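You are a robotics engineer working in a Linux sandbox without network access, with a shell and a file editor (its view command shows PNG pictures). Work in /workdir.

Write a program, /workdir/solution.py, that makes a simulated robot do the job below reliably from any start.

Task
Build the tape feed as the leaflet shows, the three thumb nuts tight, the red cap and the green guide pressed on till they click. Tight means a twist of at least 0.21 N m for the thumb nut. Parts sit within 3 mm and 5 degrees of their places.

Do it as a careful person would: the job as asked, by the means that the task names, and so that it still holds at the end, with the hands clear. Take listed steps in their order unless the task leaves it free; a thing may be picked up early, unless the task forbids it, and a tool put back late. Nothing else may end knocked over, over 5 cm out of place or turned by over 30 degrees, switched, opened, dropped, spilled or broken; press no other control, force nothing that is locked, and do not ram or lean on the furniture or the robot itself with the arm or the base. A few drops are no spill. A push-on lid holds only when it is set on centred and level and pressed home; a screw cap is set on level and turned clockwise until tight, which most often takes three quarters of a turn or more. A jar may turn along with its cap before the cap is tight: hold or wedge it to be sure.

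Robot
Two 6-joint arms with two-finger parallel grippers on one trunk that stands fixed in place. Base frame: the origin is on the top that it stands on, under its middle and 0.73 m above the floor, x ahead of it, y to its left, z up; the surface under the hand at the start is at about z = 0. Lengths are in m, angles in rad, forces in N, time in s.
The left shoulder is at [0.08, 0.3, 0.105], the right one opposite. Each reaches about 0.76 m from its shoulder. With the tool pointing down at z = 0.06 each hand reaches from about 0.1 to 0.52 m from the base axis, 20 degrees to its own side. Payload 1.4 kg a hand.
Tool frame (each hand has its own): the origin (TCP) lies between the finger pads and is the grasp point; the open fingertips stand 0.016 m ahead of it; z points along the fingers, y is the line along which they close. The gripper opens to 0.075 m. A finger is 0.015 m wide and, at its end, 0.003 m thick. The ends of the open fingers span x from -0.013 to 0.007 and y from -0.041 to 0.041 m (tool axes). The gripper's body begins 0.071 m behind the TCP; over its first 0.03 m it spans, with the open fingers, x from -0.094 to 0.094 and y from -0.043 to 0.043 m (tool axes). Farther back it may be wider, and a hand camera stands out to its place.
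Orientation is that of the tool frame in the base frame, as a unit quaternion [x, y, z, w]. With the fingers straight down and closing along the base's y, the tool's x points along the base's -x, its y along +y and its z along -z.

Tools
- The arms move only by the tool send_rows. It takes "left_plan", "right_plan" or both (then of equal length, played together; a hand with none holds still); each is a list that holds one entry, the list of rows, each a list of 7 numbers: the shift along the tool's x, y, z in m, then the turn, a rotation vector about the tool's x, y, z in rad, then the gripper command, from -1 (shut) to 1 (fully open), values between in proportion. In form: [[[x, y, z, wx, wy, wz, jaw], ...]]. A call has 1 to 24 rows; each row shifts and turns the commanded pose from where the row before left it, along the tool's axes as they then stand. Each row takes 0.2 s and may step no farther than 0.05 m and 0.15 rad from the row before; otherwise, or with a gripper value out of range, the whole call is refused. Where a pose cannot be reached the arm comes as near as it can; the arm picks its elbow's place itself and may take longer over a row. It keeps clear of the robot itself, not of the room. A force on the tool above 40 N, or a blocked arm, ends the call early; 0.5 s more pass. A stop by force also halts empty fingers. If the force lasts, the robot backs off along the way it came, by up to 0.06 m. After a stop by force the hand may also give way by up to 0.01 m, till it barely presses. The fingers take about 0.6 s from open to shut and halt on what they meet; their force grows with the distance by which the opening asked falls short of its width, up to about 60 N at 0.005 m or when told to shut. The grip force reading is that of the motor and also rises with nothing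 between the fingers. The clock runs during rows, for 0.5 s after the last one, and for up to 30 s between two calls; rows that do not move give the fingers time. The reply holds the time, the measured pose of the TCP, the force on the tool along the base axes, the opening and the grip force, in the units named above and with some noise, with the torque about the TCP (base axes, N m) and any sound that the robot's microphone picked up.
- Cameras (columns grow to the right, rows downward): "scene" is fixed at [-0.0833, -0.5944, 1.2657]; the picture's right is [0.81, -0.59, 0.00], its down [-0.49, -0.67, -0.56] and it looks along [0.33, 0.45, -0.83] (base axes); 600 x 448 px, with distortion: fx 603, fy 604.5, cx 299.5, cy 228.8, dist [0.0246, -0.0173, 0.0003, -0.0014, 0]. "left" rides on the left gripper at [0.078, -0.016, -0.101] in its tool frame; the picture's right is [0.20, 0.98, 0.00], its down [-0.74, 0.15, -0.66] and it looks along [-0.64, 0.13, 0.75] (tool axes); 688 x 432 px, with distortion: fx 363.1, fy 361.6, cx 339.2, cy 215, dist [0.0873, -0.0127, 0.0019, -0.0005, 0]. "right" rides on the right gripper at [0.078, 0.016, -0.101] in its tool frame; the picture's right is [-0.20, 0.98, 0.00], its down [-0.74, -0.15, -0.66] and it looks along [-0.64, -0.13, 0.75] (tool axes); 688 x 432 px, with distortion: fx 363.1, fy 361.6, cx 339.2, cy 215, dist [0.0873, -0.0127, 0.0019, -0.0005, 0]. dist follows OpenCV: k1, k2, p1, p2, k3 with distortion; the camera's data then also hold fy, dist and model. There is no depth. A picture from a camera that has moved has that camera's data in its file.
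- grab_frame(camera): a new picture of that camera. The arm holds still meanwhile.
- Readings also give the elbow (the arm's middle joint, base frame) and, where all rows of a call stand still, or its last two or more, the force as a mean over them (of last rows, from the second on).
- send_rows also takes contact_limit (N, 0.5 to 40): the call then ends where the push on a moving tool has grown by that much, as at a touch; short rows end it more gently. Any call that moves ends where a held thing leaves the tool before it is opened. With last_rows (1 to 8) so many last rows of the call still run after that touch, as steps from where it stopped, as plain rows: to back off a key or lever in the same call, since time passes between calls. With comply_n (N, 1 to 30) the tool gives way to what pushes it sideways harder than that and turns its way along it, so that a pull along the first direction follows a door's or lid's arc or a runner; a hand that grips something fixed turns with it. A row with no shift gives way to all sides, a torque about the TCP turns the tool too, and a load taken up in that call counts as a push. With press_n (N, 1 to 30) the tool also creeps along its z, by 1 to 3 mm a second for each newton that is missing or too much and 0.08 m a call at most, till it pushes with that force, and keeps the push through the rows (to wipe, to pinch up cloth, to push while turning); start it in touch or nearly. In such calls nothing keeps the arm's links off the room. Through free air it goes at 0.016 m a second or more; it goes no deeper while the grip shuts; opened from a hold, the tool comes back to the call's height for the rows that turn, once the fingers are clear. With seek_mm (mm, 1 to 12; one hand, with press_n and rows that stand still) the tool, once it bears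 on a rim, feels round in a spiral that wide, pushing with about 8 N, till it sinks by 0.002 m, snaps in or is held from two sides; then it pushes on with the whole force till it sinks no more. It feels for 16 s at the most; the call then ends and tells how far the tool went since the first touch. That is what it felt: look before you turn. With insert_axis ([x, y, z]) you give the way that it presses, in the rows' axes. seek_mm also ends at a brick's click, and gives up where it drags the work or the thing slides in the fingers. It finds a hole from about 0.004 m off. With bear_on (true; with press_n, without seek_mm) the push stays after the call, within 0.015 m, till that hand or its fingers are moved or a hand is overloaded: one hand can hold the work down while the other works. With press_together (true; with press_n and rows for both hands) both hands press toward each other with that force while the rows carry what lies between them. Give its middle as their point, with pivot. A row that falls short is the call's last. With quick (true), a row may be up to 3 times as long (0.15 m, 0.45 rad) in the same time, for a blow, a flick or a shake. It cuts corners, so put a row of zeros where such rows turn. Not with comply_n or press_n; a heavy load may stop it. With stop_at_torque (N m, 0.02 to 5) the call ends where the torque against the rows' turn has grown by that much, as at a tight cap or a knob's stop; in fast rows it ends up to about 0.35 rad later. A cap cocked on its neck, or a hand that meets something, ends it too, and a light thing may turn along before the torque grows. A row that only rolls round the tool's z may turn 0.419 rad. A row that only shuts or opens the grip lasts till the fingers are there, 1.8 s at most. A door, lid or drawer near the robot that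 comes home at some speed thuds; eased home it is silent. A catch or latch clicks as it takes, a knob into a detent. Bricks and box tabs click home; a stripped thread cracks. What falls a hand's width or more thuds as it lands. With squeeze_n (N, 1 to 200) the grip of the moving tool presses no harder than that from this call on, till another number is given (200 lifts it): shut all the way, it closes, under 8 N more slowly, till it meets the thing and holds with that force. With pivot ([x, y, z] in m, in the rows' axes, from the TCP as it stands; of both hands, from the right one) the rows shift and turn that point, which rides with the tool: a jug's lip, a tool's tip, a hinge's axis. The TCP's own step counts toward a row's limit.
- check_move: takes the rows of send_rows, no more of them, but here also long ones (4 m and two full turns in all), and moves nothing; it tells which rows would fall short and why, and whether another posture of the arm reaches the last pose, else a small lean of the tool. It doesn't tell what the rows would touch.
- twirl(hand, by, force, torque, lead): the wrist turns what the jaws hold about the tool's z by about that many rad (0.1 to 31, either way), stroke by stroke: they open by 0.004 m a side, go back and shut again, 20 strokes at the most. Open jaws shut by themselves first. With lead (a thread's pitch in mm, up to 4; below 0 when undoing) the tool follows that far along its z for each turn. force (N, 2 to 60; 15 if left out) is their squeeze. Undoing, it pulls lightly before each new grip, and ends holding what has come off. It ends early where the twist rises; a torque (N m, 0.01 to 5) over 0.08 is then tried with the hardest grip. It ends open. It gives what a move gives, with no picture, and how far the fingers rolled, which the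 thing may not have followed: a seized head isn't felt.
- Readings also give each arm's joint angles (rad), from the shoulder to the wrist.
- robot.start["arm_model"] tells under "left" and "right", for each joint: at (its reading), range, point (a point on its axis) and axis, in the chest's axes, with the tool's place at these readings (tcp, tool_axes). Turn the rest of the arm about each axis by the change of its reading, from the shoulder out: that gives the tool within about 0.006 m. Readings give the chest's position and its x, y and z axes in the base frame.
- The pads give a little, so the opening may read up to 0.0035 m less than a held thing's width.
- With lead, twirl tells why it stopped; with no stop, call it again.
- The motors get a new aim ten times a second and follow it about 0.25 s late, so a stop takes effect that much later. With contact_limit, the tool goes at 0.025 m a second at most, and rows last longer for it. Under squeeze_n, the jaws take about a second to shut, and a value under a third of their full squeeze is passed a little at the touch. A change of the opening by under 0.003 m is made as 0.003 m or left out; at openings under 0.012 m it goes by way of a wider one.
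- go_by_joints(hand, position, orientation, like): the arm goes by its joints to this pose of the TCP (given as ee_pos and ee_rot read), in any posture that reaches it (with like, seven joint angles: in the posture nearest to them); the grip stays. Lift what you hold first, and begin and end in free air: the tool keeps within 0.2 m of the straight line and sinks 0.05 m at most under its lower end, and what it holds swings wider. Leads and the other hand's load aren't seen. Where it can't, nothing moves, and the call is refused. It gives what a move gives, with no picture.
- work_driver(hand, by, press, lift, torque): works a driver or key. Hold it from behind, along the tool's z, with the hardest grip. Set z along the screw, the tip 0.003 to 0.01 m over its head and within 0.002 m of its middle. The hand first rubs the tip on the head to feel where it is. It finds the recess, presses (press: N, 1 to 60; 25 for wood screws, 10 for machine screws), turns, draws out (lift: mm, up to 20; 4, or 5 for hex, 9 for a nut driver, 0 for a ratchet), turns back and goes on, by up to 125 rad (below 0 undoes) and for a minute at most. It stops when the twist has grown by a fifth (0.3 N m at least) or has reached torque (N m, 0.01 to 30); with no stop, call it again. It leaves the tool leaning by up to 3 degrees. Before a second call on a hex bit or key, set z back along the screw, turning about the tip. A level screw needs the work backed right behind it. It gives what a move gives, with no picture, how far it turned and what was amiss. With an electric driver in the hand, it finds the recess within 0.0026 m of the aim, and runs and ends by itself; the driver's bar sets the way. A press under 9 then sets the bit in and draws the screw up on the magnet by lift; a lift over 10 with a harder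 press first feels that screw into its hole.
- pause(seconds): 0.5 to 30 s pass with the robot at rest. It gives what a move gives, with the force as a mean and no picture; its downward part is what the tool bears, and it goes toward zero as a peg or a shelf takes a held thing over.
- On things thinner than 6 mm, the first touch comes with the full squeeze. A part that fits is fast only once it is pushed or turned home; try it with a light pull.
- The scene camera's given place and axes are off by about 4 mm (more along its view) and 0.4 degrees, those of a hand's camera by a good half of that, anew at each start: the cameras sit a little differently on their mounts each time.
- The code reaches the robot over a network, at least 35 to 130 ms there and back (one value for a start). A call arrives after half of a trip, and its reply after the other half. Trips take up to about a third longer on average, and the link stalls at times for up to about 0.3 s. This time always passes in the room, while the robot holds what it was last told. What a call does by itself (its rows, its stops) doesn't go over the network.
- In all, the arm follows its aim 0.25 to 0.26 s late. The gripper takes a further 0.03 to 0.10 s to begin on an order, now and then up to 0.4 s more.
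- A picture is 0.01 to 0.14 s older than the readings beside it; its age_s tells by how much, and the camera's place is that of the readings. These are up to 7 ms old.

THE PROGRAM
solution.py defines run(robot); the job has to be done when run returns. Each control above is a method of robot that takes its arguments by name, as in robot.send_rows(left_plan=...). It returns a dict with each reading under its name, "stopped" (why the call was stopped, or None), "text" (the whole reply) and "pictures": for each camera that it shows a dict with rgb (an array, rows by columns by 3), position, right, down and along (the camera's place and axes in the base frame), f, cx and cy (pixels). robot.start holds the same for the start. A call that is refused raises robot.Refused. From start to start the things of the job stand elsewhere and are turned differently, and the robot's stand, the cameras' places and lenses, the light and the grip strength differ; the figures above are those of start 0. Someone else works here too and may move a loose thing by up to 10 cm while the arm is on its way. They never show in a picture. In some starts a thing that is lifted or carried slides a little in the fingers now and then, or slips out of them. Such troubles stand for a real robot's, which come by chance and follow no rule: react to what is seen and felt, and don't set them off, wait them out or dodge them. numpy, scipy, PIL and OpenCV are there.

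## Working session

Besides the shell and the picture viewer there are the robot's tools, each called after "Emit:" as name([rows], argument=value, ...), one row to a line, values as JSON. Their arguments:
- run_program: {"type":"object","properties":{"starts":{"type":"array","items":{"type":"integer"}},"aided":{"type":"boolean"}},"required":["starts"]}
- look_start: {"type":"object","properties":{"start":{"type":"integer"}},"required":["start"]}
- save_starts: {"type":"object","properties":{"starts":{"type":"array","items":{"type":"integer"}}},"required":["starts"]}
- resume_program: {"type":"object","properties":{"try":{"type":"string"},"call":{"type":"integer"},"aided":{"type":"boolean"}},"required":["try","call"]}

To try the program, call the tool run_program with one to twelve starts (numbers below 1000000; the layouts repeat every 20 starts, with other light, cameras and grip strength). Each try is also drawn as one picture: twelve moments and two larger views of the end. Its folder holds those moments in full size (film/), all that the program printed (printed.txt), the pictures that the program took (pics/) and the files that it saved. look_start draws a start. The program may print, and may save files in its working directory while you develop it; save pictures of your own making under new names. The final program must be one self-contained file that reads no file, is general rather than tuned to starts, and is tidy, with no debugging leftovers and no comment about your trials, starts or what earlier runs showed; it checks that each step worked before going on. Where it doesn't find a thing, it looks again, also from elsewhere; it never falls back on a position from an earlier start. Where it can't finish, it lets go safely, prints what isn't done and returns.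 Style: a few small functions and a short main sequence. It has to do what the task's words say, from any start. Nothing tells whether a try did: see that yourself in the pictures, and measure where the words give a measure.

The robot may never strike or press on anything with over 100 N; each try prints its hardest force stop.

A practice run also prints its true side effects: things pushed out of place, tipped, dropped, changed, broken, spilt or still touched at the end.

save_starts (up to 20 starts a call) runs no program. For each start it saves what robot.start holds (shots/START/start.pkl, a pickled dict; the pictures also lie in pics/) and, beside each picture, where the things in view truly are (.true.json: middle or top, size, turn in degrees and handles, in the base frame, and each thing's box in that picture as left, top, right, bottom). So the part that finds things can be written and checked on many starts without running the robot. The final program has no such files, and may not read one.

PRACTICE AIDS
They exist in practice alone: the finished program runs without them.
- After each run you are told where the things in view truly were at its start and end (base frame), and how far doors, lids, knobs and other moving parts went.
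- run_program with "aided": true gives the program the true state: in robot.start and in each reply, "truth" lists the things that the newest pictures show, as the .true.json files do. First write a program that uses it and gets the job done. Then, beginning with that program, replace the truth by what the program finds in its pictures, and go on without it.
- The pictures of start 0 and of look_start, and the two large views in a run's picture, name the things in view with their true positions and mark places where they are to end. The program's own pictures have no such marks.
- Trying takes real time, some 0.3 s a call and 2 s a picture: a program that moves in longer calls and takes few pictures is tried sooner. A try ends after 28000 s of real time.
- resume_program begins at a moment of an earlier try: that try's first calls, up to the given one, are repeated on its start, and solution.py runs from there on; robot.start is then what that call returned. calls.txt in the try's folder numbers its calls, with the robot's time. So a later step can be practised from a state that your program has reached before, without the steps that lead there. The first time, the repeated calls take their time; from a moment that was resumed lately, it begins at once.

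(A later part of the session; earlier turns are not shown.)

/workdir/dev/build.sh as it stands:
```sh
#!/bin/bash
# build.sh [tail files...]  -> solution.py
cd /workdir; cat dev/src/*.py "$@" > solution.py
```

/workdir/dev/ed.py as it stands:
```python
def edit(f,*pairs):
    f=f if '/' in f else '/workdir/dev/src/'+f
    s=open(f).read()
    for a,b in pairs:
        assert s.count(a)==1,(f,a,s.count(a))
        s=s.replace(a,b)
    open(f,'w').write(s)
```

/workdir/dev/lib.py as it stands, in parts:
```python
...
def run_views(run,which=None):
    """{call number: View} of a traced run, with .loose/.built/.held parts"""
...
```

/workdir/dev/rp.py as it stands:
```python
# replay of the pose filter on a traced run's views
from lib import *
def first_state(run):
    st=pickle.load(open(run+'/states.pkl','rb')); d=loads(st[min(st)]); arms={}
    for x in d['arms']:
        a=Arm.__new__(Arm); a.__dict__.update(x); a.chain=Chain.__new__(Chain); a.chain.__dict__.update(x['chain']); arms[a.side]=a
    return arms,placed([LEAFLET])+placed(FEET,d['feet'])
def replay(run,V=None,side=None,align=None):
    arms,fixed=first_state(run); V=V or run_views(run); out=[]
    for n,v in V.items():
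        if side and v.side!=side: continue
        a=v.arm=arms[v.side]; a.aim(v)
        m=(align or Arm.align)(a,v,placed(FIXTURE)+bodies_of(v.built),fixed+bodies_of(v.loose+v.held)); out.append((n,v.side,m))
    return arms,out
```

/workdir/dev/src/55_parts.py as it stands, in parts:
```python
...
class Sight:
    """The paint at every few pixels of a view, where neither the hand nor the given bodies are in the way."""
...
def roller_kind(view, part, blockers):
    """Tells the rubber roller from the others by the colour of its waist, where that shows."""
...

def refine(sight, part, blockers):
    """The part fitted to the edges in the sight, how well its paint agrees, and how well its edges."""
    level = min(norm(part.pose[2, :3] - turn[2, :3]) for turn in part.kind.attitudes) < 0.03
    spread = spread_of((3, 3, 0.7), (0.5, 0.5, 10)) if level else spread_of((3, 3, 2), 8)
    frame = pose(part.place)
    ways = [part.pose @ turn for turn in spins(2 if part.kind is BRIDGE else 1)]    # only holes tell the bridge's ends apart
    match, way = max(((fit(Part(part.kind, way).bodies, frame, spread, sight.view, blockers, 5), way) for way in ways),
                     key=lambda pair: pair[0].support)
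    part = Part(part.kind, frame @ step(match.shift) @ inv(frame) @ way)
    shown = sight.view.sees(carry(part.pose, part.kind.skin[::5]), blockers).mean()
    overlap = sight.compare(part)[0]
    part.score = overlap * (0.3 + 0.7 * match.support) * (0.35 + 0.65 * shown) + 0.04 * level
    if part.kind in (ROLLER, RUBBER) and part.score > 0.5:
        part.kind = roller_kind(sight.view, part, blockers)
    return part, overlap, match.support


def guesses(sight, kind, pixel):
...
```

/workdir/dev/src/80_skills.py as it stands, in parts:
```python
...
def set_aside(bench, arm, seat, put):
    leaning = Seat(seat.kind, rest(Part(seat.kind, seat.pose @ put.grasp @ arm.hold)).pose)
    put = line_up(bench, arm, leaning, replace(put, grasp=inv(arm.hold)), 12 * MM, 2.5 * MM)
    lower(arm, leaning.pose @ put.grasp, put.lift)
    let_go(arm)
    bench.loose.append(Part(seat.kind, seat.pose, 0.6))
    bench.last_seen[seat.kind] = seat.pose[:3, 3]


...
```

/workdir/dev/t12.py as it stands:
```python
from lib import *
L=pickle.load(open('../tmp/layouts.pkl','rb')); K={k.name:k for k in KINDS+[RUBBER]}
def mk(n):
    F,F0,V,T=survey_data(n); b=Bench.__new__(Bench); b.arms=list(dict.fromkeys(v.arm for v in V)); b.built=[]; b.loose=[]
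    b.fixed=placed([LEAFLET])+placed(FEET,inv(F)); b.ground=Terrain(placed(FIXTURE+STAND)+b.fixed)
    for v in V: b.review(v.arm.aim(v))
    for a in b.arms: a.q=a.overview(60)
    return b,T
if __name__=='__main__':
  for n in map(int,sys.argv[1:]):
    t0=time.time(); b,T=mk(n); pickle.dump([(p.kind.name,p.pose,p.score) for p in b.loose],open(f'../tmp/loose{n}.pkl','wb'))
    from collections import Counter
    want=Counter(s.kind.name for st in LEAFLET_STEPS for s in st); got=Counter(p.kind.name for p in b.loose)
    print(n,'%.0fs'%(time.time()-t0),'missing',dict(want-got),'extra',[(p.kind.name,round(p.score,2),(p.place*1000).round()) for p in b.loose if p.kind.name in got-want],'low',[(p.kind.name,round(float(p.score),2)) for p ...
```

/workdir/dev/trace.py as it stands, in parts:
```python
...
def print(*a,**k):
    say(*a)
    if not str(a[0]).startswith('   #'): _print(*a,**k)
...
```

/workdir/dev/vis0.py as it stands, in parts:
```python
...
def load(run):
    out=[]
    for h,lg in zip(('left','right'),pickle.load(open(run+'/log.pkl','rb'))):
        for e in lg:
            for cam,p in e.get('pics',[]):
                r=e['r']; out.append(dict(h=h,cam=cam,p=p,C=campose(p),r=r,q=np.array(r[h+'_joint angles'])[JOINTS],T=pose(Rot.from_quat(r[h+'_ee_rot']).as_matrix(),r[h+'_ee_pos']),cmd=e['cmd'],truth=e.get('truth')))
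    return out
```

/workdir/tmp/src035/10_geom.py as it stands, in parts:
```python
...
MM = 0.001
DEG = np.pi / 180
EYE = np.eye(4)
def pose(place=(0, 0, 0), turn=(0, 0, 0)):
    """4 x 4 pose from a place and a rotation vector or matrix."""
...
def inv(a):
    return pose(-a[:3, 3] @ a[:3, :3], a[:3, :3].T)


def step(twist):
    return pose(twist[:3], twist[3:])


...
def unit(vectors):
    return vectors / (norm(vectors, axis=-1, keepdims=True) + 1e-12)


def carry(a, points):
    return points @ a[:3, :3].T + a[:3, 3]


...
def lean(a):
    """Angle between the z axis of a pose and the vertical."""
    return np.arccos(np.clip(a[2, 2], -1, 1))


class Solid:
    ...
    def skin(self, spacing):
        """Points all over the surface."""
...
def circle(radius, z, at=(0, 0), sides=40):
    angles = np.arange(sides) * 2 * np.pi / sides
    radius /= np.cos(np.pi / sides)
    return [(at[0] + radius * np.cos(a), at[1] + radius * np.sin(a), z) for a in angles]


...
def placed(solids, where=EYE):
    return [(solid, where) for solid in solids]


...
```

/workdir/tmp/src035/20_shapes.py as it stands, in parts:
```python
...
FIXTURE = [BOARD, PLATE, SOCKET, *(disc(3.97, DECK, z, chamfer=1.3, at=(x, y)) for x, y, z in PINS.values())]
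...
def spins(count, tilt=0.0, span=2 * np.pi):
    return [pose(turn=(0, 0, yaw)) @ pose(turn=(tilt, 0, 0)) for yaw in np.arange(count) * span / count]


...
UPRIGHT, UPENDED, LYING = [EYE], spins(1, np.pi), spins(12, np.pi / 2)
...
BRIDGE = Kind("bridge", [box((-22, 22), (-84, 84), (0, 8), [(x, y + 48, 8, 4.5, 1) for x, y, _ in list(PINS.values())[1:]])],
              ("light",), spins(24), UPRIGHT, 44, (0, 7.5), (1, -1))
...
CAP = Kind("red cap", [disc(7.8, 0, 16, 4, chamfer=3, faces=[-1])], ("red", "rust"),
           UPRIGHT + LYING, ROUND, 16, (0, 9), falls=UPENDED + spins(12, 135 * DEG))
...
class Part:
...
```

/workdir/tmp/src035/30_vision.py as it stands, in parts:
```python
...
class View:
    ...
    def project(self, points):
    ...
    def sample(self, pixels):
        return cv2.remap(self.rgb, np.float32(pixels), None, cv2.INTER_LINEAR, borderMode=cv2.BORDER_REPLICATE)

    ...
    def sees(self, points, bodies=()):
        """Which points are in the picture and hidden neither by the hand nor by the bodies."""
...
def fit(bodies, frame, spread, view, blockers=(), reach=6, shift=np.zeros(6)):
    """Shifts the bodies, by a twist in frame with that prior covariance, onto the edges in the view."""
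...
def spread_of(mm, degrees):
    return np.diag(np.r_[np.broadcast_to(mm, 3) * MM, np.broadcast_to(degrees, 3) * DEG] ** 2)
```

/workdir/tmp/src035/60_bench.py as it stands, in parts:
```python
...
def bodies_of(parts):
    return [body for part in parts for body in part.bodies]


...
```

View /workdir/tmp/a.png

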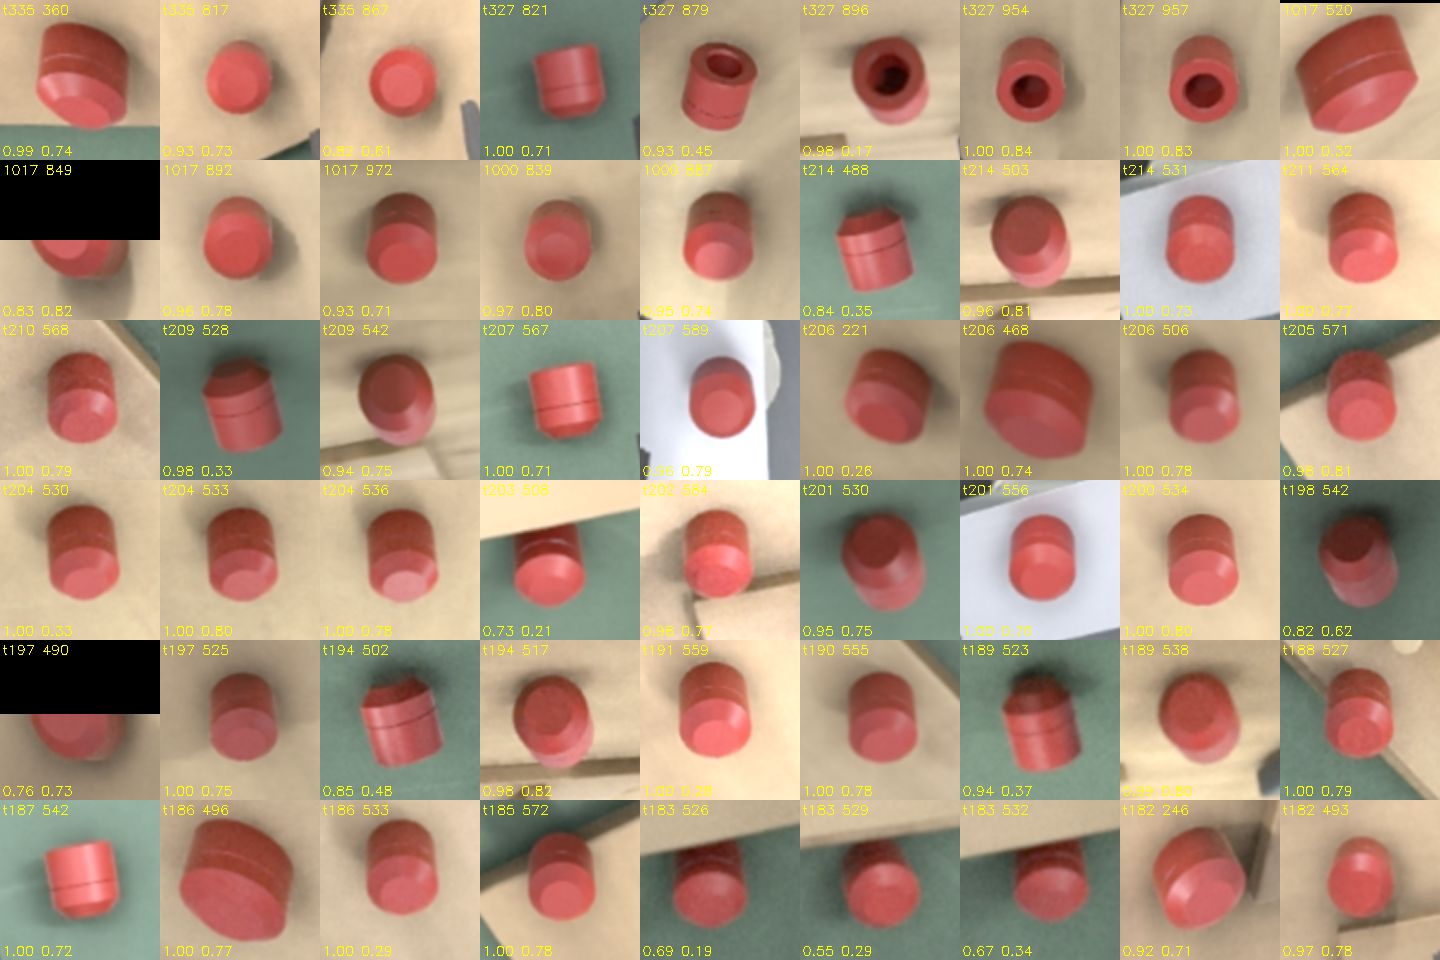

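```bash
cd /workdir/dev; cat > t64.py <<'EOF'
# cap ends: darkness of the middle of the end that faces the camera
from rp import *
def dark(view,part):
    eye=carry(inv(part.pose),view.camera[:3,3]); end=np.sign(eye[2])*8
    inner,outer=(view.sample(view.project(carry(part.pose,np.array(circle(r,end))*MM))[None])[0,:,0] for r in (2,5.5))
    return '%+.2f %.2f'%(unit(eye)[2],np.percentile(inner,25)/np.median(outer))
for r in sys.argv[1:]:
    run=glob.glob('/workdir/runs/'+r+'*')[0]; arms,fixed=first_state(run)
    ns=[d['n'] for d in map(loads,pickle.load(open(run+'/views.pkl','rb'))) if any(k is CAP and norm(p[:3,3]-d['camera'][:3,3])<float(os.environ.get('D',.2)) for k,p in d['loose'])]
    V=run_views(run,ns); out=[]
    for n,v in V.items():
        p=next(p for p in v.loose if p.kind is CAP); others=fixed+placed(FIXTURE[2:])+bodies_of(v.built+[o for o in v.loose if o is not p])
        shown=v.sees(carry(p.pose,p.kind.skin[::5]),others).mean()
        if shown<.4: continue
        f=pose(p.place); o=[]
        for t in (EYE,UPENDED[0]):
            m=fit(Part(CAP,p.pose@t).bodies,f,spread_of((3,3,.7),(.5,.5,10)),v,others,5); o.append('%.2f (%s)'%(m.support,dark(v,Part(CAP,f@step(m.shift)@inv(f)@p.pose@t))))
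        print(r[-4:],n,'lean %3d d %.2f'%(lean(p.pose)/DEG,norm(p.place-v.camera[:3,3])),*o,flush=True)
EOF
export OMP_NUM_THREADS=1 OPENBLAS_NUM_THREADS=1; D=.5 python3 t64.py $(ls ../runs | grep -E '^03[346]' | tac) > ../tmp/o1.txt; wc -l ../tmp/o1.txt; grep 't327' ../tmp/o1.txt; echo; grep -v t327 ../tmp/o1.txt | awk '{v=$9; gsub(/[()]/,"",v); w=$12; gsub(/[()]/,"",w); if (v+0<0.78 || w+0<0.78 || $10+0>$7-0.05) print}'
```

```text
225 ../tmp/o1.txt
t327 352 lean  90 d 0.36 1.00 (+0.04 0.89) 0.78 (-0.03 0.89)
t327 378 lean  90 d 0.28 1.00 (+0.42 0.89) 0.48 (-0.41 0.91)
t327 652 lean  90 d 0.47 1.00 (+0.34 0.87) 0.50 (-0.34 1.01)
t327 719 lean  90 d 0.32 1.00 (+0.21 1.15) 0.62 (-0.06 1.04)
t327 786 lean  90 d 0.32 1.00 (+0.35 0.99) 0.82 (-0.34 0.99)
t327 821 lean  90 d 0.19 1.00 (+0.01 1.06) 0.71 (-0.01 1.07)
t327 861 lean  89 d 0.29 0.63 (-0.62 0.96) 0.80 (+0.53 0.78)
t327 866 lean  89 d 0.28 0.46 (-0.63 0.78) 0.56 (+0.55 0.74)
t327 871 lean  89 d 0.28 0.50 (-0.63 0.92) 0.65 (+0.55 0.74)
t327 879 lean  89 d 0.18 0.93 (+0.63 0.90) 0.45 (-0.63 0.90)
t327 896 lean  90 d 0.17 0.98 (+0.96 0.20) 0.17 (-0.95 0.66)
t327 954 lean   0 d 0.19 1.00 (+0.89 0.38) 0.84 (-0.90 0.30)
t327 957 lean   0 d 0.18 1.00 (+0.90 0.42) 0.83 (-0.90 0.38)

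1017 849 lean   0 d 0.19 0.83 (+0.94 1.29) 0.82 (-0.94 1.15)
t214 195 lean 135 d 0.38 0.78 (+0.22 0.72) 0.52 (-0.22 0.74)
t214 279 lean 135 d 0.35 0.93 (+0.36 0.63) 0.76 (-0.37 0.88)
t214 467 lean 135 d 0.23 0.94 (-0.51 0.37) 0.81 (+0.49 0.78)
t209 64 lean  89 d 0.38 0.35 (+0.53 1.00) 0.32 (-0.58 1.05)
t209 194 lean 135 d 0.37 0.97 (+0.34 0.74) 0.57 (-0.35 0.99)
t209 273 lean 135 d 0.22 0.86 (-0.22 0.64) 0.59 (+0.21 0.99)
t209 292 lean 135 d 0.26 0.87 (-0.44 0.28) 0.83 (+0.42 1.24)
t204 92 lean   0 d 0.42 1.00 (+0.34 0.66) 0.72 (-0.34 0.66)
t203 272 lean  89 d 0.24 0.33 (+0.43 0.88) 0.65 (-0.09 0.98)
t203 292 lean  89 d 0.25 0.33 (-0.56 1.08) 0.29 (+0.58 1.05)
t202 254 lean   0 d 0.23 0.89 (+0.66 0.61) 0.89 (-0.67 0.57)
t198 222 lean  89 d 0.46 0.74 (+0.37 0.74) 0.55 (-0.44 0.93)
t197 490 lean   0 d 0.19 0.76 (+0.94 1.09) 0.73 (-0.95 1.01)
t194 203 lean 135 d 0.38 0.73 (+0.21 0.76) 0.42 (-0.22 0.84)
t194 289 lean 135 d 0.35 0.97 (+0.34 0.74) 0.64 (-0.35 0.88)
t194 478 lean 135 d 0.23 0.34 (-0.50 0.70) 0.80 (+0.50 0.79)
t189 287 lean 135 d 0.25 0.83 (-0.44 0.42) 0.80 (+0.42 1.42)
t183 249 lean  90 d 0.35 0.26 (-0.44 0.44) 0.33 (+0.44 0.47)
t183 272 lean  90 d 0.30 0.30 (-0.19 0.59) 0.23 (+0.21 0.63)
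t183 296 lean  90 d 0.24 0.32 (+0.27 0.94) 0.29 (-0.26 0.91)
t183 315 lean  90 d 0.25 0.25 (-0.67 0.89) 0.27 (+0.64 0.89)
```

```bash
cd /workdir; for r in 1000 1017 327 335; do echo == $r; grep -n -E "bridge|Setback" -A3 runs/036_start$r/log.txt | grep -E "bridge|close:|Setback" | cut -c1-170 | grep -i -A2 bridge | head -24; done
```

```text
== 1000
310:#500 t970 wall1215 bridge cost 1.5 right at [  84. -316.] yaw 90 lean 22 lift 0.0 op 60 sl 0.55 | at [  0. -48.] yaw 90 lean 23 lift 0.0 op 51 sl 0.48  
312-  close: moved [ 0.6 -0.9  0.7] score 0.82 lift 0.0 op 60 est-true [-0.  -1.7  0.5] tilt 0/0
318:Setback: test failure of the bridge.
325:#526 t1018 wall1298 bridge cost 2.1 right at [  85. -327.] yaw 90 lean 30 lift 0.0 op 60 sl 0.58 | at [  0. -48.] yaw 90 lean 30 lift 0.2 op 51 sl 0.69  
327-  close: moved [0.5 0.3 0.1] score 0.60 lift 0.0 op 60 est-true [ -0.4 -11.1   0.4] tilt 0/0
350:Setback: the bridge does not go on.
357:#582 t1136 wall1606 bridge cost 3.1 right at [  86. -327.] yaw 92 lean 20 lift 0.0 op 60 sl 0.66 | at [  0. -48.] yaw 90 lean 15 lift 0.0 op 51 sl 0.27  
360:Setback: the bridge does not lie as expected.
361:#588 t1146 wall1621 bridge cost 3.5 right at [  86. -318.] yaw 90 lean 38 lift 0.0 op 60 sl 0.60 | at [  0. -48.] yaw 90 lean 38 lift 0.5 op 51 sl 0.89  
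363-  close: moved [-0.2 -0.3 -0.7] score 0.87 lift 0.0 op 60 est-true [-0.7 -1.8  0.7] tilt 1/0
383:Setback: test failure of the thumb nut.
== 1017
354:#584 t1186 wall1537 bridge cost 2.3 right at [  87. -317.] yaw 90 lean 22 lift 0.0 op 60 sl 0.49 | at [  0. -48.] yaw 90 lean 23 lift 0.0 op 51 sl 0.55  
356-  close: moved [-2.4  1.7 -0.2] score 0.79 lift 0.0 op 60 est-true [-0.1 -0.4  0.3] tilt 0/0
362:Setback: test failure of the bridge.
369:#614 t1246 wall1628 bridge cost 3.2 right at [  85. -332.] yaw -91 lean 16 lift 0.0 op 60 sl 0.27 | at [  0. -48.] yaw 90 lean 15 lift 0.0 op 51 sl 0.38  
371:Setback: the bridge does not lie as expected.
372:#618 t1257 wall1641 bridge cost 3.0 right at [  85. -308.] yaw 90 lean 30 lift 0.0 op 60 sl 0.51 | at [  0. -48.] yaw 90 lean 30 lift 0.2 op 51 sl 0.72  
375-  close: moved [-0.4 -9.9  0. ] score 0.85 lift 0.0 op 60 est-true [-0.4 -1.4  0.4] tilt 0/0
404:Setback: test failure of the thumb nut.
== 327
298:#485 t919 wall1062 bridge cost 1.8 right at [  85. -317.] yaw 90 lean 23 lift 0.0 op 60 sl 0.48 | at [  0. -48.] yaw 90 lean 23 lift 0.0 op 51 sl 0.39  
300-  close: moved [-0.1  1.1  0.6] score 0.82 lift 0.0 op 60 est-true [-0.1 -0.7  0.6] tilt 0/0
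306:Setback: test failure of the bridge.
313:#513 t974 wall1138 bridge cost 2.1 right at [  82. -318.] yaw 90 lean 30 lift 0.0 op 60 sl 0.53 | at [  0. -48.] yaw 90 lean 30 lift 0.2 op 51 sl 0.61  
315-  close: moved [ 0.1 -0.4  0.2] score 0.82 lift 0.0 op 60 est-true [-0.7 -1.1  0.6] tilt 0/0
361:Setback: test failure of the thumb nut.
== 335
301:#503 t1014 wall1193 bridge cost 1.1 right at [  86. -315.] yaw 90 lean 22 lift 0.0 op 60 sl 0.56 | at [  0. -48.] yaw 90 lean 23 lift 0.0 op 51 sl 0.49  
303-  close: moved [-0.9 -0.5  0.1] score 0.80 lift 0.0 op 60 est-true [-0.1 -0.5  0.5] tilt 0/0
309:Setback: test failure of the bridge.
316:#529 t1064 wall1275 bridge cost 2.1 right at [  86. -324.] yaw 94 lean 31 lift 0.0 op 60 sl 0.69 | at [  0. -48.] yaw 90 lean 30 lift 0.2 op 51 sl 0.69  
318:Setback: the bridge does not lie as expected.
319:#532 t1068 wall1285 bridge cost 6.6 left at [  85. -290.] yaw -90 lean 37 lift 0.0 op 60 sl 0.45 | at [ 90. 380.] yaw -45 lean 38 lift 2.5 op 51 sl 0.49 SPARE 
321:Setback: the bridge does not lie as expected.
322:#539 t1093 wall1316 bridge cost 2.6 right at [  86. -323.] yaw -90 lean 14 lift 0.0 op 60 sl 0.08 | at [  0. -48.] yaw 90 lean 15 lift 0.0 op 51 sl 0.26  
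325-  close: moved [-0.2  6.8  1.4] score 0.82 lift 0.0 op 60 est-true [ 0.3 -1.1  0.4] tilt 0/0
371:Setback: test failure of the thumb nut.
```

```bash
cd /workdir/dev; cat > t65.py <<'EOF'
# bridge: support against the shift along its length (true place is the stand's)
from rp import *
for r in sys.argv[1:]:
    run=glob.glob('/workdir/runs/'+r+'*')[0]; arms,fixed=first_state(run)
    D=[d for d in map(loads,pickle.load(open(run+'/views.pkl','rb'))) if any(k is BRIDGE for k,_ in d['loose'])]
    V=run_views(run,[d['n'] for d in D]); out=[]
    ref=np.median([next(p for k,p in d['loose'] if k is BRIDGE) for d in D],axis=0)
    for n,v in V.items():
        p=next(p for p in v.loose if p.kind is BRIDGE); others=fixed+placed(FIXTURE[2:])+bodies_of(v.built+[o for o in v.loose if o is not p])
        shown=v.sees(carry(p.pose,p.kind.skin[::5]),others).mean()
        if shown<.4: continue
        o=[]
        for y in (-20,-10,0,10,20):
            P=pose((0,y*MM,0))@p.pose; f=pose(P[:3,3])
            m=max((fit(Part(BRIDGE,P@t).bodies,f,spread_of((3,3,.7),(.5,.5,10)),v,others,5) for t in spins(2)),key=lambda m:m.support)
            o.append((m.support,(P[1,3]+m.shift[1]-ref[1,3])*1000))
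        best=max(o[1:4],key=lambda a:a[0]-.06*(a is not o[2]))
        print(r[-4:],n,'d %.2f shown %.2f'%(norm(p.place-v.camera[:3,3]),shown),*['%.2f@%+3.0f'%a for a in o],'' if best is o[2] else 'SWITCH',flush=True)
EOF
export OMP_NUM_THREADS=1 OPENBLAS_NUM_THREADS=1; ls ../runs | grep -E '^03[346]' | tac | xargs -P2 -n4 python3 t65.py > ../tmp/o1.txt; wc -l ../tmp/o1.txt; grep -E '^(1000|t335)' ../tmp/o1.txt; echo; grep SWITCH ../tmp/o1.txt
```

```text
305 ../tmp/o1.txt
t335 290 d 0.71 shown 1.00 0.51@-17 0.78@ -8 0.79@ -1 0.69@ +7 0.49@+23 
t335 315 d 0.29 shown 0.66 0.84@-21 0.86@-10 1.00@ -1 0.83@ +8 0.75@+17 
t335 336 d 0.48 shown 0.98 0.59@-20 0.65@-12 0.90@ -1 0.65@ +9 0.59@+18 
t335 390 d 0.23 shown 0.82 0.66@-19 0.65@-10 0.94@ -1 0.62@ +9 0.59@+18 
t335 393 d 0.22 shown 0.76 0.76@-21 0.73@-10 0.93@ -1 0.63@ +9 0.57@+20 
t335 396 d 0.21 shown 0.78 0.70@-19 0.73@-10 0.96@ -1 0.75@ +9 0.70@+18 
t335 437 d 0.20 shown 0.55 0.54@-19 0.58@-10 0.86@ -0 0.57@ +9 0.58@+18 
t335 459 d 0.54 shown 0.94 0.56@-21 0.90@ -4 0.91@ -0 0.86@ +4 0.47@+21 
t335 486 d 0.38 shown 0.62 0.69@-20 0.65@-10 0.73@ -1 0.65@+10 0.60@+20 
t335 506 d 0.18 shown 0.77 0.62@-19 0.63@-10 0.93@ -1 0.66@ +9 0.57@+19 
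t335 532 d 0.18 shown 0.78 0.65@-30 0.58@-17 0.64@ -9 0.77@ +1 0.59@+10 SWITCH
t335 539 d 0.17 shown 0.81 0.95@ +0 0.64@ +9 0.58@+26 0.69@+35 0.59@+44 SWITCH
t335 545 d 0.19 shown 0.77 0.57@-28 0.60@-17 0.91@ -2 0.65@ +2 0.63@+15 
t335 549 d 0.18 shown 0.77 0.62@-20 0.63@-10 0.93@ -1 0.66@ +8 0.58@+18 
1000 41 d 0.44 shown 0.66 0.62@-20 0.93@ -6 0.95@ -1 0.86@ +6 0.64@+20 
1000 135 d 0.44 shown 0.88 0.56@-20 0.68@ -9 0.98@ -1 0.59@ +8 0.55@+18 
1000 140 d 0.43 shown 0.68 0.53@-18 0.90@ -6 0.92@ -2 0.92@ +3 0.55@+20 
1000 312 d 0.22 shown 0.93 0.60@-20 0.62@-11 0.89@ -2 0.59@ +8 0.54@+18 
1000 331 d 0.48 shown 1.00 0.60@-21 0.66@-14 0.90@ -2 0.66@ +8 0.59@+17 
1000 353 d 0.35 shown 0.80 0.67@-23 0.72@-11 0.93@ -1 0.63@ +9 0.56@+18 
1000 426 d 0.22 shown 0.48 0.58@-19 0.59@-10 0.80@ -1 0.52@ +9 0.47@+18 
1000 503 d 0.18 shown 0.77 0.62@-20 0.63@-11 0.96@ -2 0.65@ +8 0.56@+18 
1000 529 d 0.18 shown 0.77 0.64@-29 0.59@-21 0.65@-12 0.97@ -3 0.64@ +6 SWITCH
1000 585 d 0.18 shown 0.77 0.42@-29 0.39@-22 0.49@-11 0.56@ -2 0.43@ +7 SWITCH
1000 588 d 0.18 shown 0.77 0.74@-37 0.62@-28 0.61@-20 0.68@-11 0.94@ -2 SWITCH
1000 591 d 0.17 shown 0.82 0.57@-22 0.73@ -7 0.95@ -4 0.63@ +6 0.53@+15 

t335 532 d 0.18 shown 0.78 0.65@-30 0.58@-17 0.64@ -9 0.77@ +1 0.59@+10 SWITCH
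t335 539 d 0.17 shown 0.81 0.95@ +0 0.64@ +9 0.58@+26 0.69@+35 0.59@+44 SWITCH
1017 622 d 0.17 shown 0.77 0.64@-11 0.91@ -2 0.62@ +7 0.58@+17 0.54@+29 SWITCH
t207 321 d 0.73 shown 1.00 0.51@+845 0.28@+852 0.14@+863 0.30@+878 0.39@+886 SWITCH
1000 529 d 0.18 shown 0.77 0.64@-29 0.59@-21 0.65@-12 0.97@ -3 0.64@ +6 SWITCH
t207 328 d 0.28 shown 0.52 0.00@+845 0.00@+855 0.00@+865 0.22@+876 0.02@+884 SWITCH
1000 585 d 0.18 shown 0.77 0.42@-29 0.39@-22 0.49@-11 0.56@ -2 0.43@ +7 SWITCH
1000 588 d 0.18 shown 0.77 0.74@-37 0.62@-28 0.61@-20 0.68@-11 0.94@ -2 SWITCH
t206 286 d 0.70 shown 1.00 0.19@+802 0.17@+812 0.19@+821 0.27@+831 0.24@+841 SWITCH
t206 295 d 0.69 shown 1.00 0.20@+801 0.18@+812 0.21@+821 0.28@+831 0.16@+841 SWITCH
t194 247 d 0.26 shown 0.56 0.71@-21 0.95@ -6 0.67@ -1 0.60@+12 0.58@+20 SWITCH
t194 267 d 0.29 shown 0.43 0.56@-26 0.64@-16 0.78@ -5 0.88@ +1 0.78@+15 SWITCH
t187 309 d 0.70 shown 0.62 0.07@+793 0.34@+804 0.40@+813 0.54@+823 0.31@+832 SWITCH
t187 313 d 0.70 shown 0.88 0.19@+793 0.22@+804 0.24@+813 0.32@+824 0.28@+833 SWITCH
t186 327 d 0.70 shown 0.69 0.07@+792 0.11@+802 0.24@+813 0.32@+822 0.28@+832 SWITCH
t186 332 d 0.69 shown 0.84 0.12@+792 0.15@+803 0.28@+813 0.45@+822 0.33@+831 SWITCH
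t186 336 d 0.69 shown 0.99 0.21@+792 0.23@+802 0.21@+812 0.29@+823 0.30@+831 SWITCH
t183 327 d 0.70 shown 0.92 0.13@+800 0.19@+811 0.31@+820 0.49@+830 0.37@+839 SWITCH
```

```bash
cd /workdir/dev; cp ../tmp/src035/80_skills.py src/80_skills.py; PYTHONPATH=. python3 - <<'EOF'
from ed import edit
edit('80_skills.py',('''    bench.loose.append(Part(seat.kind, seat.pose, 0.6))
''','''    bench.loose.append(Part(seat.kind, seat.pose, 0.6))
    bench.last_seen[seat.kind] = seat.pose[:3, 3]
'''))
edit('55_parts.py',('''def refine(sight, part, blockers):''','''def wrong_end(view, cap):
    """Whether a cap is end for end from its pose, going by the end that faces the camera: the open one is dark inside."""
    facing = unit(carry(inv(cap.pose), view.camera[:3, 3]))[2]
    rings = np.array([circle(radius * MM, np.sign(facing) * CAP.height / 2) for radius in (2, 5.5)])
    middle, rim = view.sample(view.project(carry(cap.pose, rings)))[..., 0]
    shade = np.percentile(middle, 25) / np.median(rim)
    return facing > 0.75 and shade < 0.55 or facing < -0.75 and shade > 0.85


def refine(sight, part, blockers):'''),
('''    ways = [part.pose @ turn for turn in spins(2 if part.kind is BRIDGE else 1)]    # only holes tell the bridge's ends apart
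    match, way = max(((fit(Part(part.kind, way).bodies, frame, spread, sight.view, blockers, 5), way) for way in ways),
                     key=lambda pair: pair[0].support)
''','''    ways = [part.pose]
    if part.kind is BRIDGE:     # its silhouette tells neither its ends apart nor where it is along its length
        ways = [part.pose @ pose((0, y, 0)) @ turn for y in (0, -0.01, 0.01) for turn in spins(2)]
    match, way = max(((fit(Part(part.kind, way).bodies, frame, spread, sight.view, blockers, 5), way) for way in ways),
                     key=lambda pair: pair[0].support - 8 * norm(pair[1][:3, 3] - part.place))
'''),
('''        part.kind = roller_kind(sight.view, part, blockers)
    return part''','''        part.kind = roller_kind(sight.view, part, blockers)
    if part.kind is CAP and part.score > 0.75 and wrong_end(sight.view, part):
        part.pose = part.pose @ UPENDED[0]
    return part'''))
EOF
cat > t66.py <<'EOF'
# cap: which views flip the cap
from rp import *
for r in sys.argv[1:]:
    run=glob.glob('/workdir/runs/'+r+'*')[0]; arms,fixed=first_state(run)
    ns=[d['n'] for d in map(loads,pickle.load(open(run+'/views.pkl','rb'))) if any(k is CAP for k,p in d['loose'])]
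    V=run_views(run,ns); cnt=0
    for n,v in V.items():
        p=next(p for p in v.loose if p.kind is CAP); known=fixed+placed(FIXTURE[2:])+bodies_of(v.built); others=known+bodies_of([o for o in v.loose if o is not p])
        if v.sees(carry(p.pose,p.kind.skin[::5]),others).mean()<.4: continue
        f,o,s=refine(Sight(v,known),p,others); cnt+=1
        if f.pose[:3,2]@p.pose[:3,2]<0: print(r,n,'FLIP lean %d -> %d score %.2f d %.2f'%(lean(p.pose)/DEG,lean(f.pose)/DEG,f.score,norm(p.place-v.camera[:3,3])),flush=True)
    print(r[-4:],cnt,end='; ',flush=True)
EOF
export OMP_NUM_THREADS=1 OPENBLAS_NUM_THREADS=1; time (ls ../runs | grep -E '^03[2346]' | tac | xargs -P2 -n4 python3 t66.py)
```

```text
t214 13; t335 19; t211 9; t210 3; 036_start327 896 FLIP lean 90 -> 89 score 0.91 d 0.17
036_start327 954 FLIP lean 0 -> 179 score 0.93 d 0.19
036_start327 957 FLIP lean 0 -> 179 score 0.95 d 0.18
t327 17; t209 10; t207 7; 1017 21; t206 7; 1000 14; t205 5; t204 18; t203 11; t202 10; t198 11; t201 6; t197 5; t200 7; t194 12; t191 7; t190 9; t189 7; t186 9; t188 6; t185 4; t187 11; t183 12; t182 9; t179 12; t172 7; t176 10; t175 15; t164 22; t173 4; t161 8; t160 4; 
real	0m53.244s
user	1m36.284s
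sys	0m5.323s
```

```bash
cd /workdir/dev; export OMP_NUM_THREADS=1 OPENBLAS_NUM_THREADS=1; time (seq 20 39 | xargs -P2 -n10 python3 t12.py) | cut -c1-260; cat ../tmp/tail_full.py; cat ../tmp/tail_drop.py
```

```text
20 8s missing {} extra [] low []
30 10s missing {} extra [] low []
21 12s missing {} extra [] low []
31 11s missing {} extra [] low []
32 9s missing {} extra [] low []
22 9s missing {} extra [] low []
23 8s missing {'thumb nut': 1} extra [] low [('reel', 0.52)]
33 11s missing {} extra [] low []
24 10s missing {} extra [] low []
34 11s missing {'rubber roller': 1} extra [('guide roller', np.float64(0.95), array([ -17., -320.,   22.])), ('guide roller', np.float64(0.92), array([  -0., -240.,   22.])), ('guide roller', np.float64(0.88), array([  72., -464.,   22.]))] low []
25 11s missing {} extra [] low []
35 10s missing {} extra [] low []
26 9s missing {} extra [] low []
36 9s missing {} extra [] low [('reel', 0.59)]
27 9s missing {} extra [] low []
37 9s missing {} extra [] low []
28 10s missing {} extra [] low []
38 9s missing {} extra [] low []
39 9s missing {} extra [] low []
29 10s missing {} extra [] low []
WALL=2700
WALL=3300
_rng=np.random.default_rng(int(time.time()*1000)%100000); _dropped=set(); _th=take_hold
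P_DROP={'spacer':.3,'thumb nut':.7,'green guide':1,'red cap':1,'platter':.7,'cover':.7,'bridge':.7,'reel':.7}
def take_hold(b,m):
    _th(b,m); key=(len(b.built),m.part.kind.name)
    if m.part.mounted or key in _dropped: return
    _dropped.add(key)
    if _rng.random()>P_DROP.get(m.part.kind.name,.4): return
    arm=m.arm; h=_rng.uniform(.025,.07); arm.rise(h); t=arm.tool
    g=pose(np.r_[_rng.uniform(-.012,.012,2),0])@t@pose(turn=(0,_rng.uniform(-.25,.25),0))
    arm.slide(t,g); arm.jaw=min(arm.width+.015,OPEN); arm.lead([arm.command]*3); arm.send(); arm.set_jaw(0); arm.send()
    say('  #%d DROP'%REC.n,m.part.kind.name,'from %.0f'%(h*1000),mm(m.part.place))
    raise Setback('test drop of the '+m.part.kind.name)
real	1m37.362s
user	3m11.787s
sys	0m0.992s
```

```bash
cd /workdir; dev/build.sh dev/dbg.py dev/trace.py tmp/tail_full.py; python3 dev/smoke.py 034_start200 60 2>&1 | tail -3
```

```text
  #47 align [-0.8 -0.1 -0.3  0.2  0.1 -0. ] sup 0.04 len 1487
  #47 PEER [ 110.4 -184.4   14.1] 0
  #50 align [-1.4  0.8 -0.4 
```

```bash
cd /workdir; cat dev/smoke.py; python3 dev/smoke.py 034_start200 60 2>&1 | cut -c1-200 | head -30
```

```text
# runs /workdir/solution.py against a recorded run's replies (no physics): catches Python errors
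import sys,os,runpy,glob,pickle,json,numpy as np,cv2,tempfile
from scipy.spatial.transform import Rotation
run=glob.glob('/workdir/runs/'+(sys.argv[1] if len(sys.argv)>1 else '025_start60')+'*')[0]; N=int(sys.argv[2]) if len(sys.argv)>2 else 70
start,log=pickle.load(open(run+'/rec.pkl','rb'))
def pic(cam,meta):
    for x in sorted(glob.glob(f'{run}/pics/*_{cam}.png')):
        if np.allclose(json.load(open(x[:-3]+'json'))['position'],meta['position'],atol=1e-9): return dict(meta,rgb=cv2.imread(x)[...,::-1].copy())
class Done(BaseException): pass
class R:
    class Refused(Exception): pass
    def __init__(s): s.start=start; s.n=0; s.last=start; s.pics={}
    def __getattr__(s,name):
        def call(**kw):
            s.n+=1
            if s.n>N: raise Done()
            if s.n<=len(log) and log[s.n-1][0]==name and s.n<=30:
                r=log[s.n-1][2]
                if name=='grab_frame': r=dict(r,pictures={c:pic(c,m) for c,m in r['pictures'].items()}); s.pics.update(r['pictures'])
                else: s.last=r
                return r
            if name=='grab_frame': return dict(pictures=s.pics)
            r=dict(s.last,stopped=None)
            for h in('left','right'):
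                for row in kw.get(h+'_plan',[[]])[0]:
                    Q=Rotation.from_quat(r[h+'_ee_rot']); r[h+'_ee_pos']=list(r[h+'_ee_pos']+Q.apply(row[:3])); r[h+'_ee_rot']=list((Q*Rotation.from_rotvec(row[3:6])).as_quat())
            s.last=r; return r
        return call
os.chdir(tempfile.mkdtemp())
try: runpy.run_path('/workdir/solution.py')['run'](R())
except Done: print('smoke ok')
if os.path.exists('log.txt'): print(open('log.txt').read()[:600])
Setback: the spacer does not lie as expected.
smoke ok
  #30 PEER [-11. -48.   0.] 20
  #34 align [ 0.2 -0.6  0.   0.9  0.  -0. ] sup 0.03 len 1332
  #34 PEER [-11. -48.   0.] 20
  #41 align [ 0.6  0.7  0.1 -1.1  2.2  0.3] sup 0.04 len 1857
#41 t43 wall21 spacer cost 0.2 left at [100. -29.] yaw -105 lean 0 lift 0.0 op 34 sl 0.35 | at [ 11. -13.] yaw -45 lean 0 lift 0.0 op 25 sl 0.42  
  #44 align [-0.8 -0.1  0.7  1.7  3.   0.1] sup 0.09 len 1723
Setback: the spacer does not lie as expected.
  #44 PEER [ 99.5 -28.7   9.2] 0
  #47 align [-0.8 -0.1 -0.3  0.2  0.1 -0. ] sup 0.04 len 1487
  #47 PEER [ 110.4 -184.4   14.1] 0
  #50 align [-1.4  0.8 -0.4 
```

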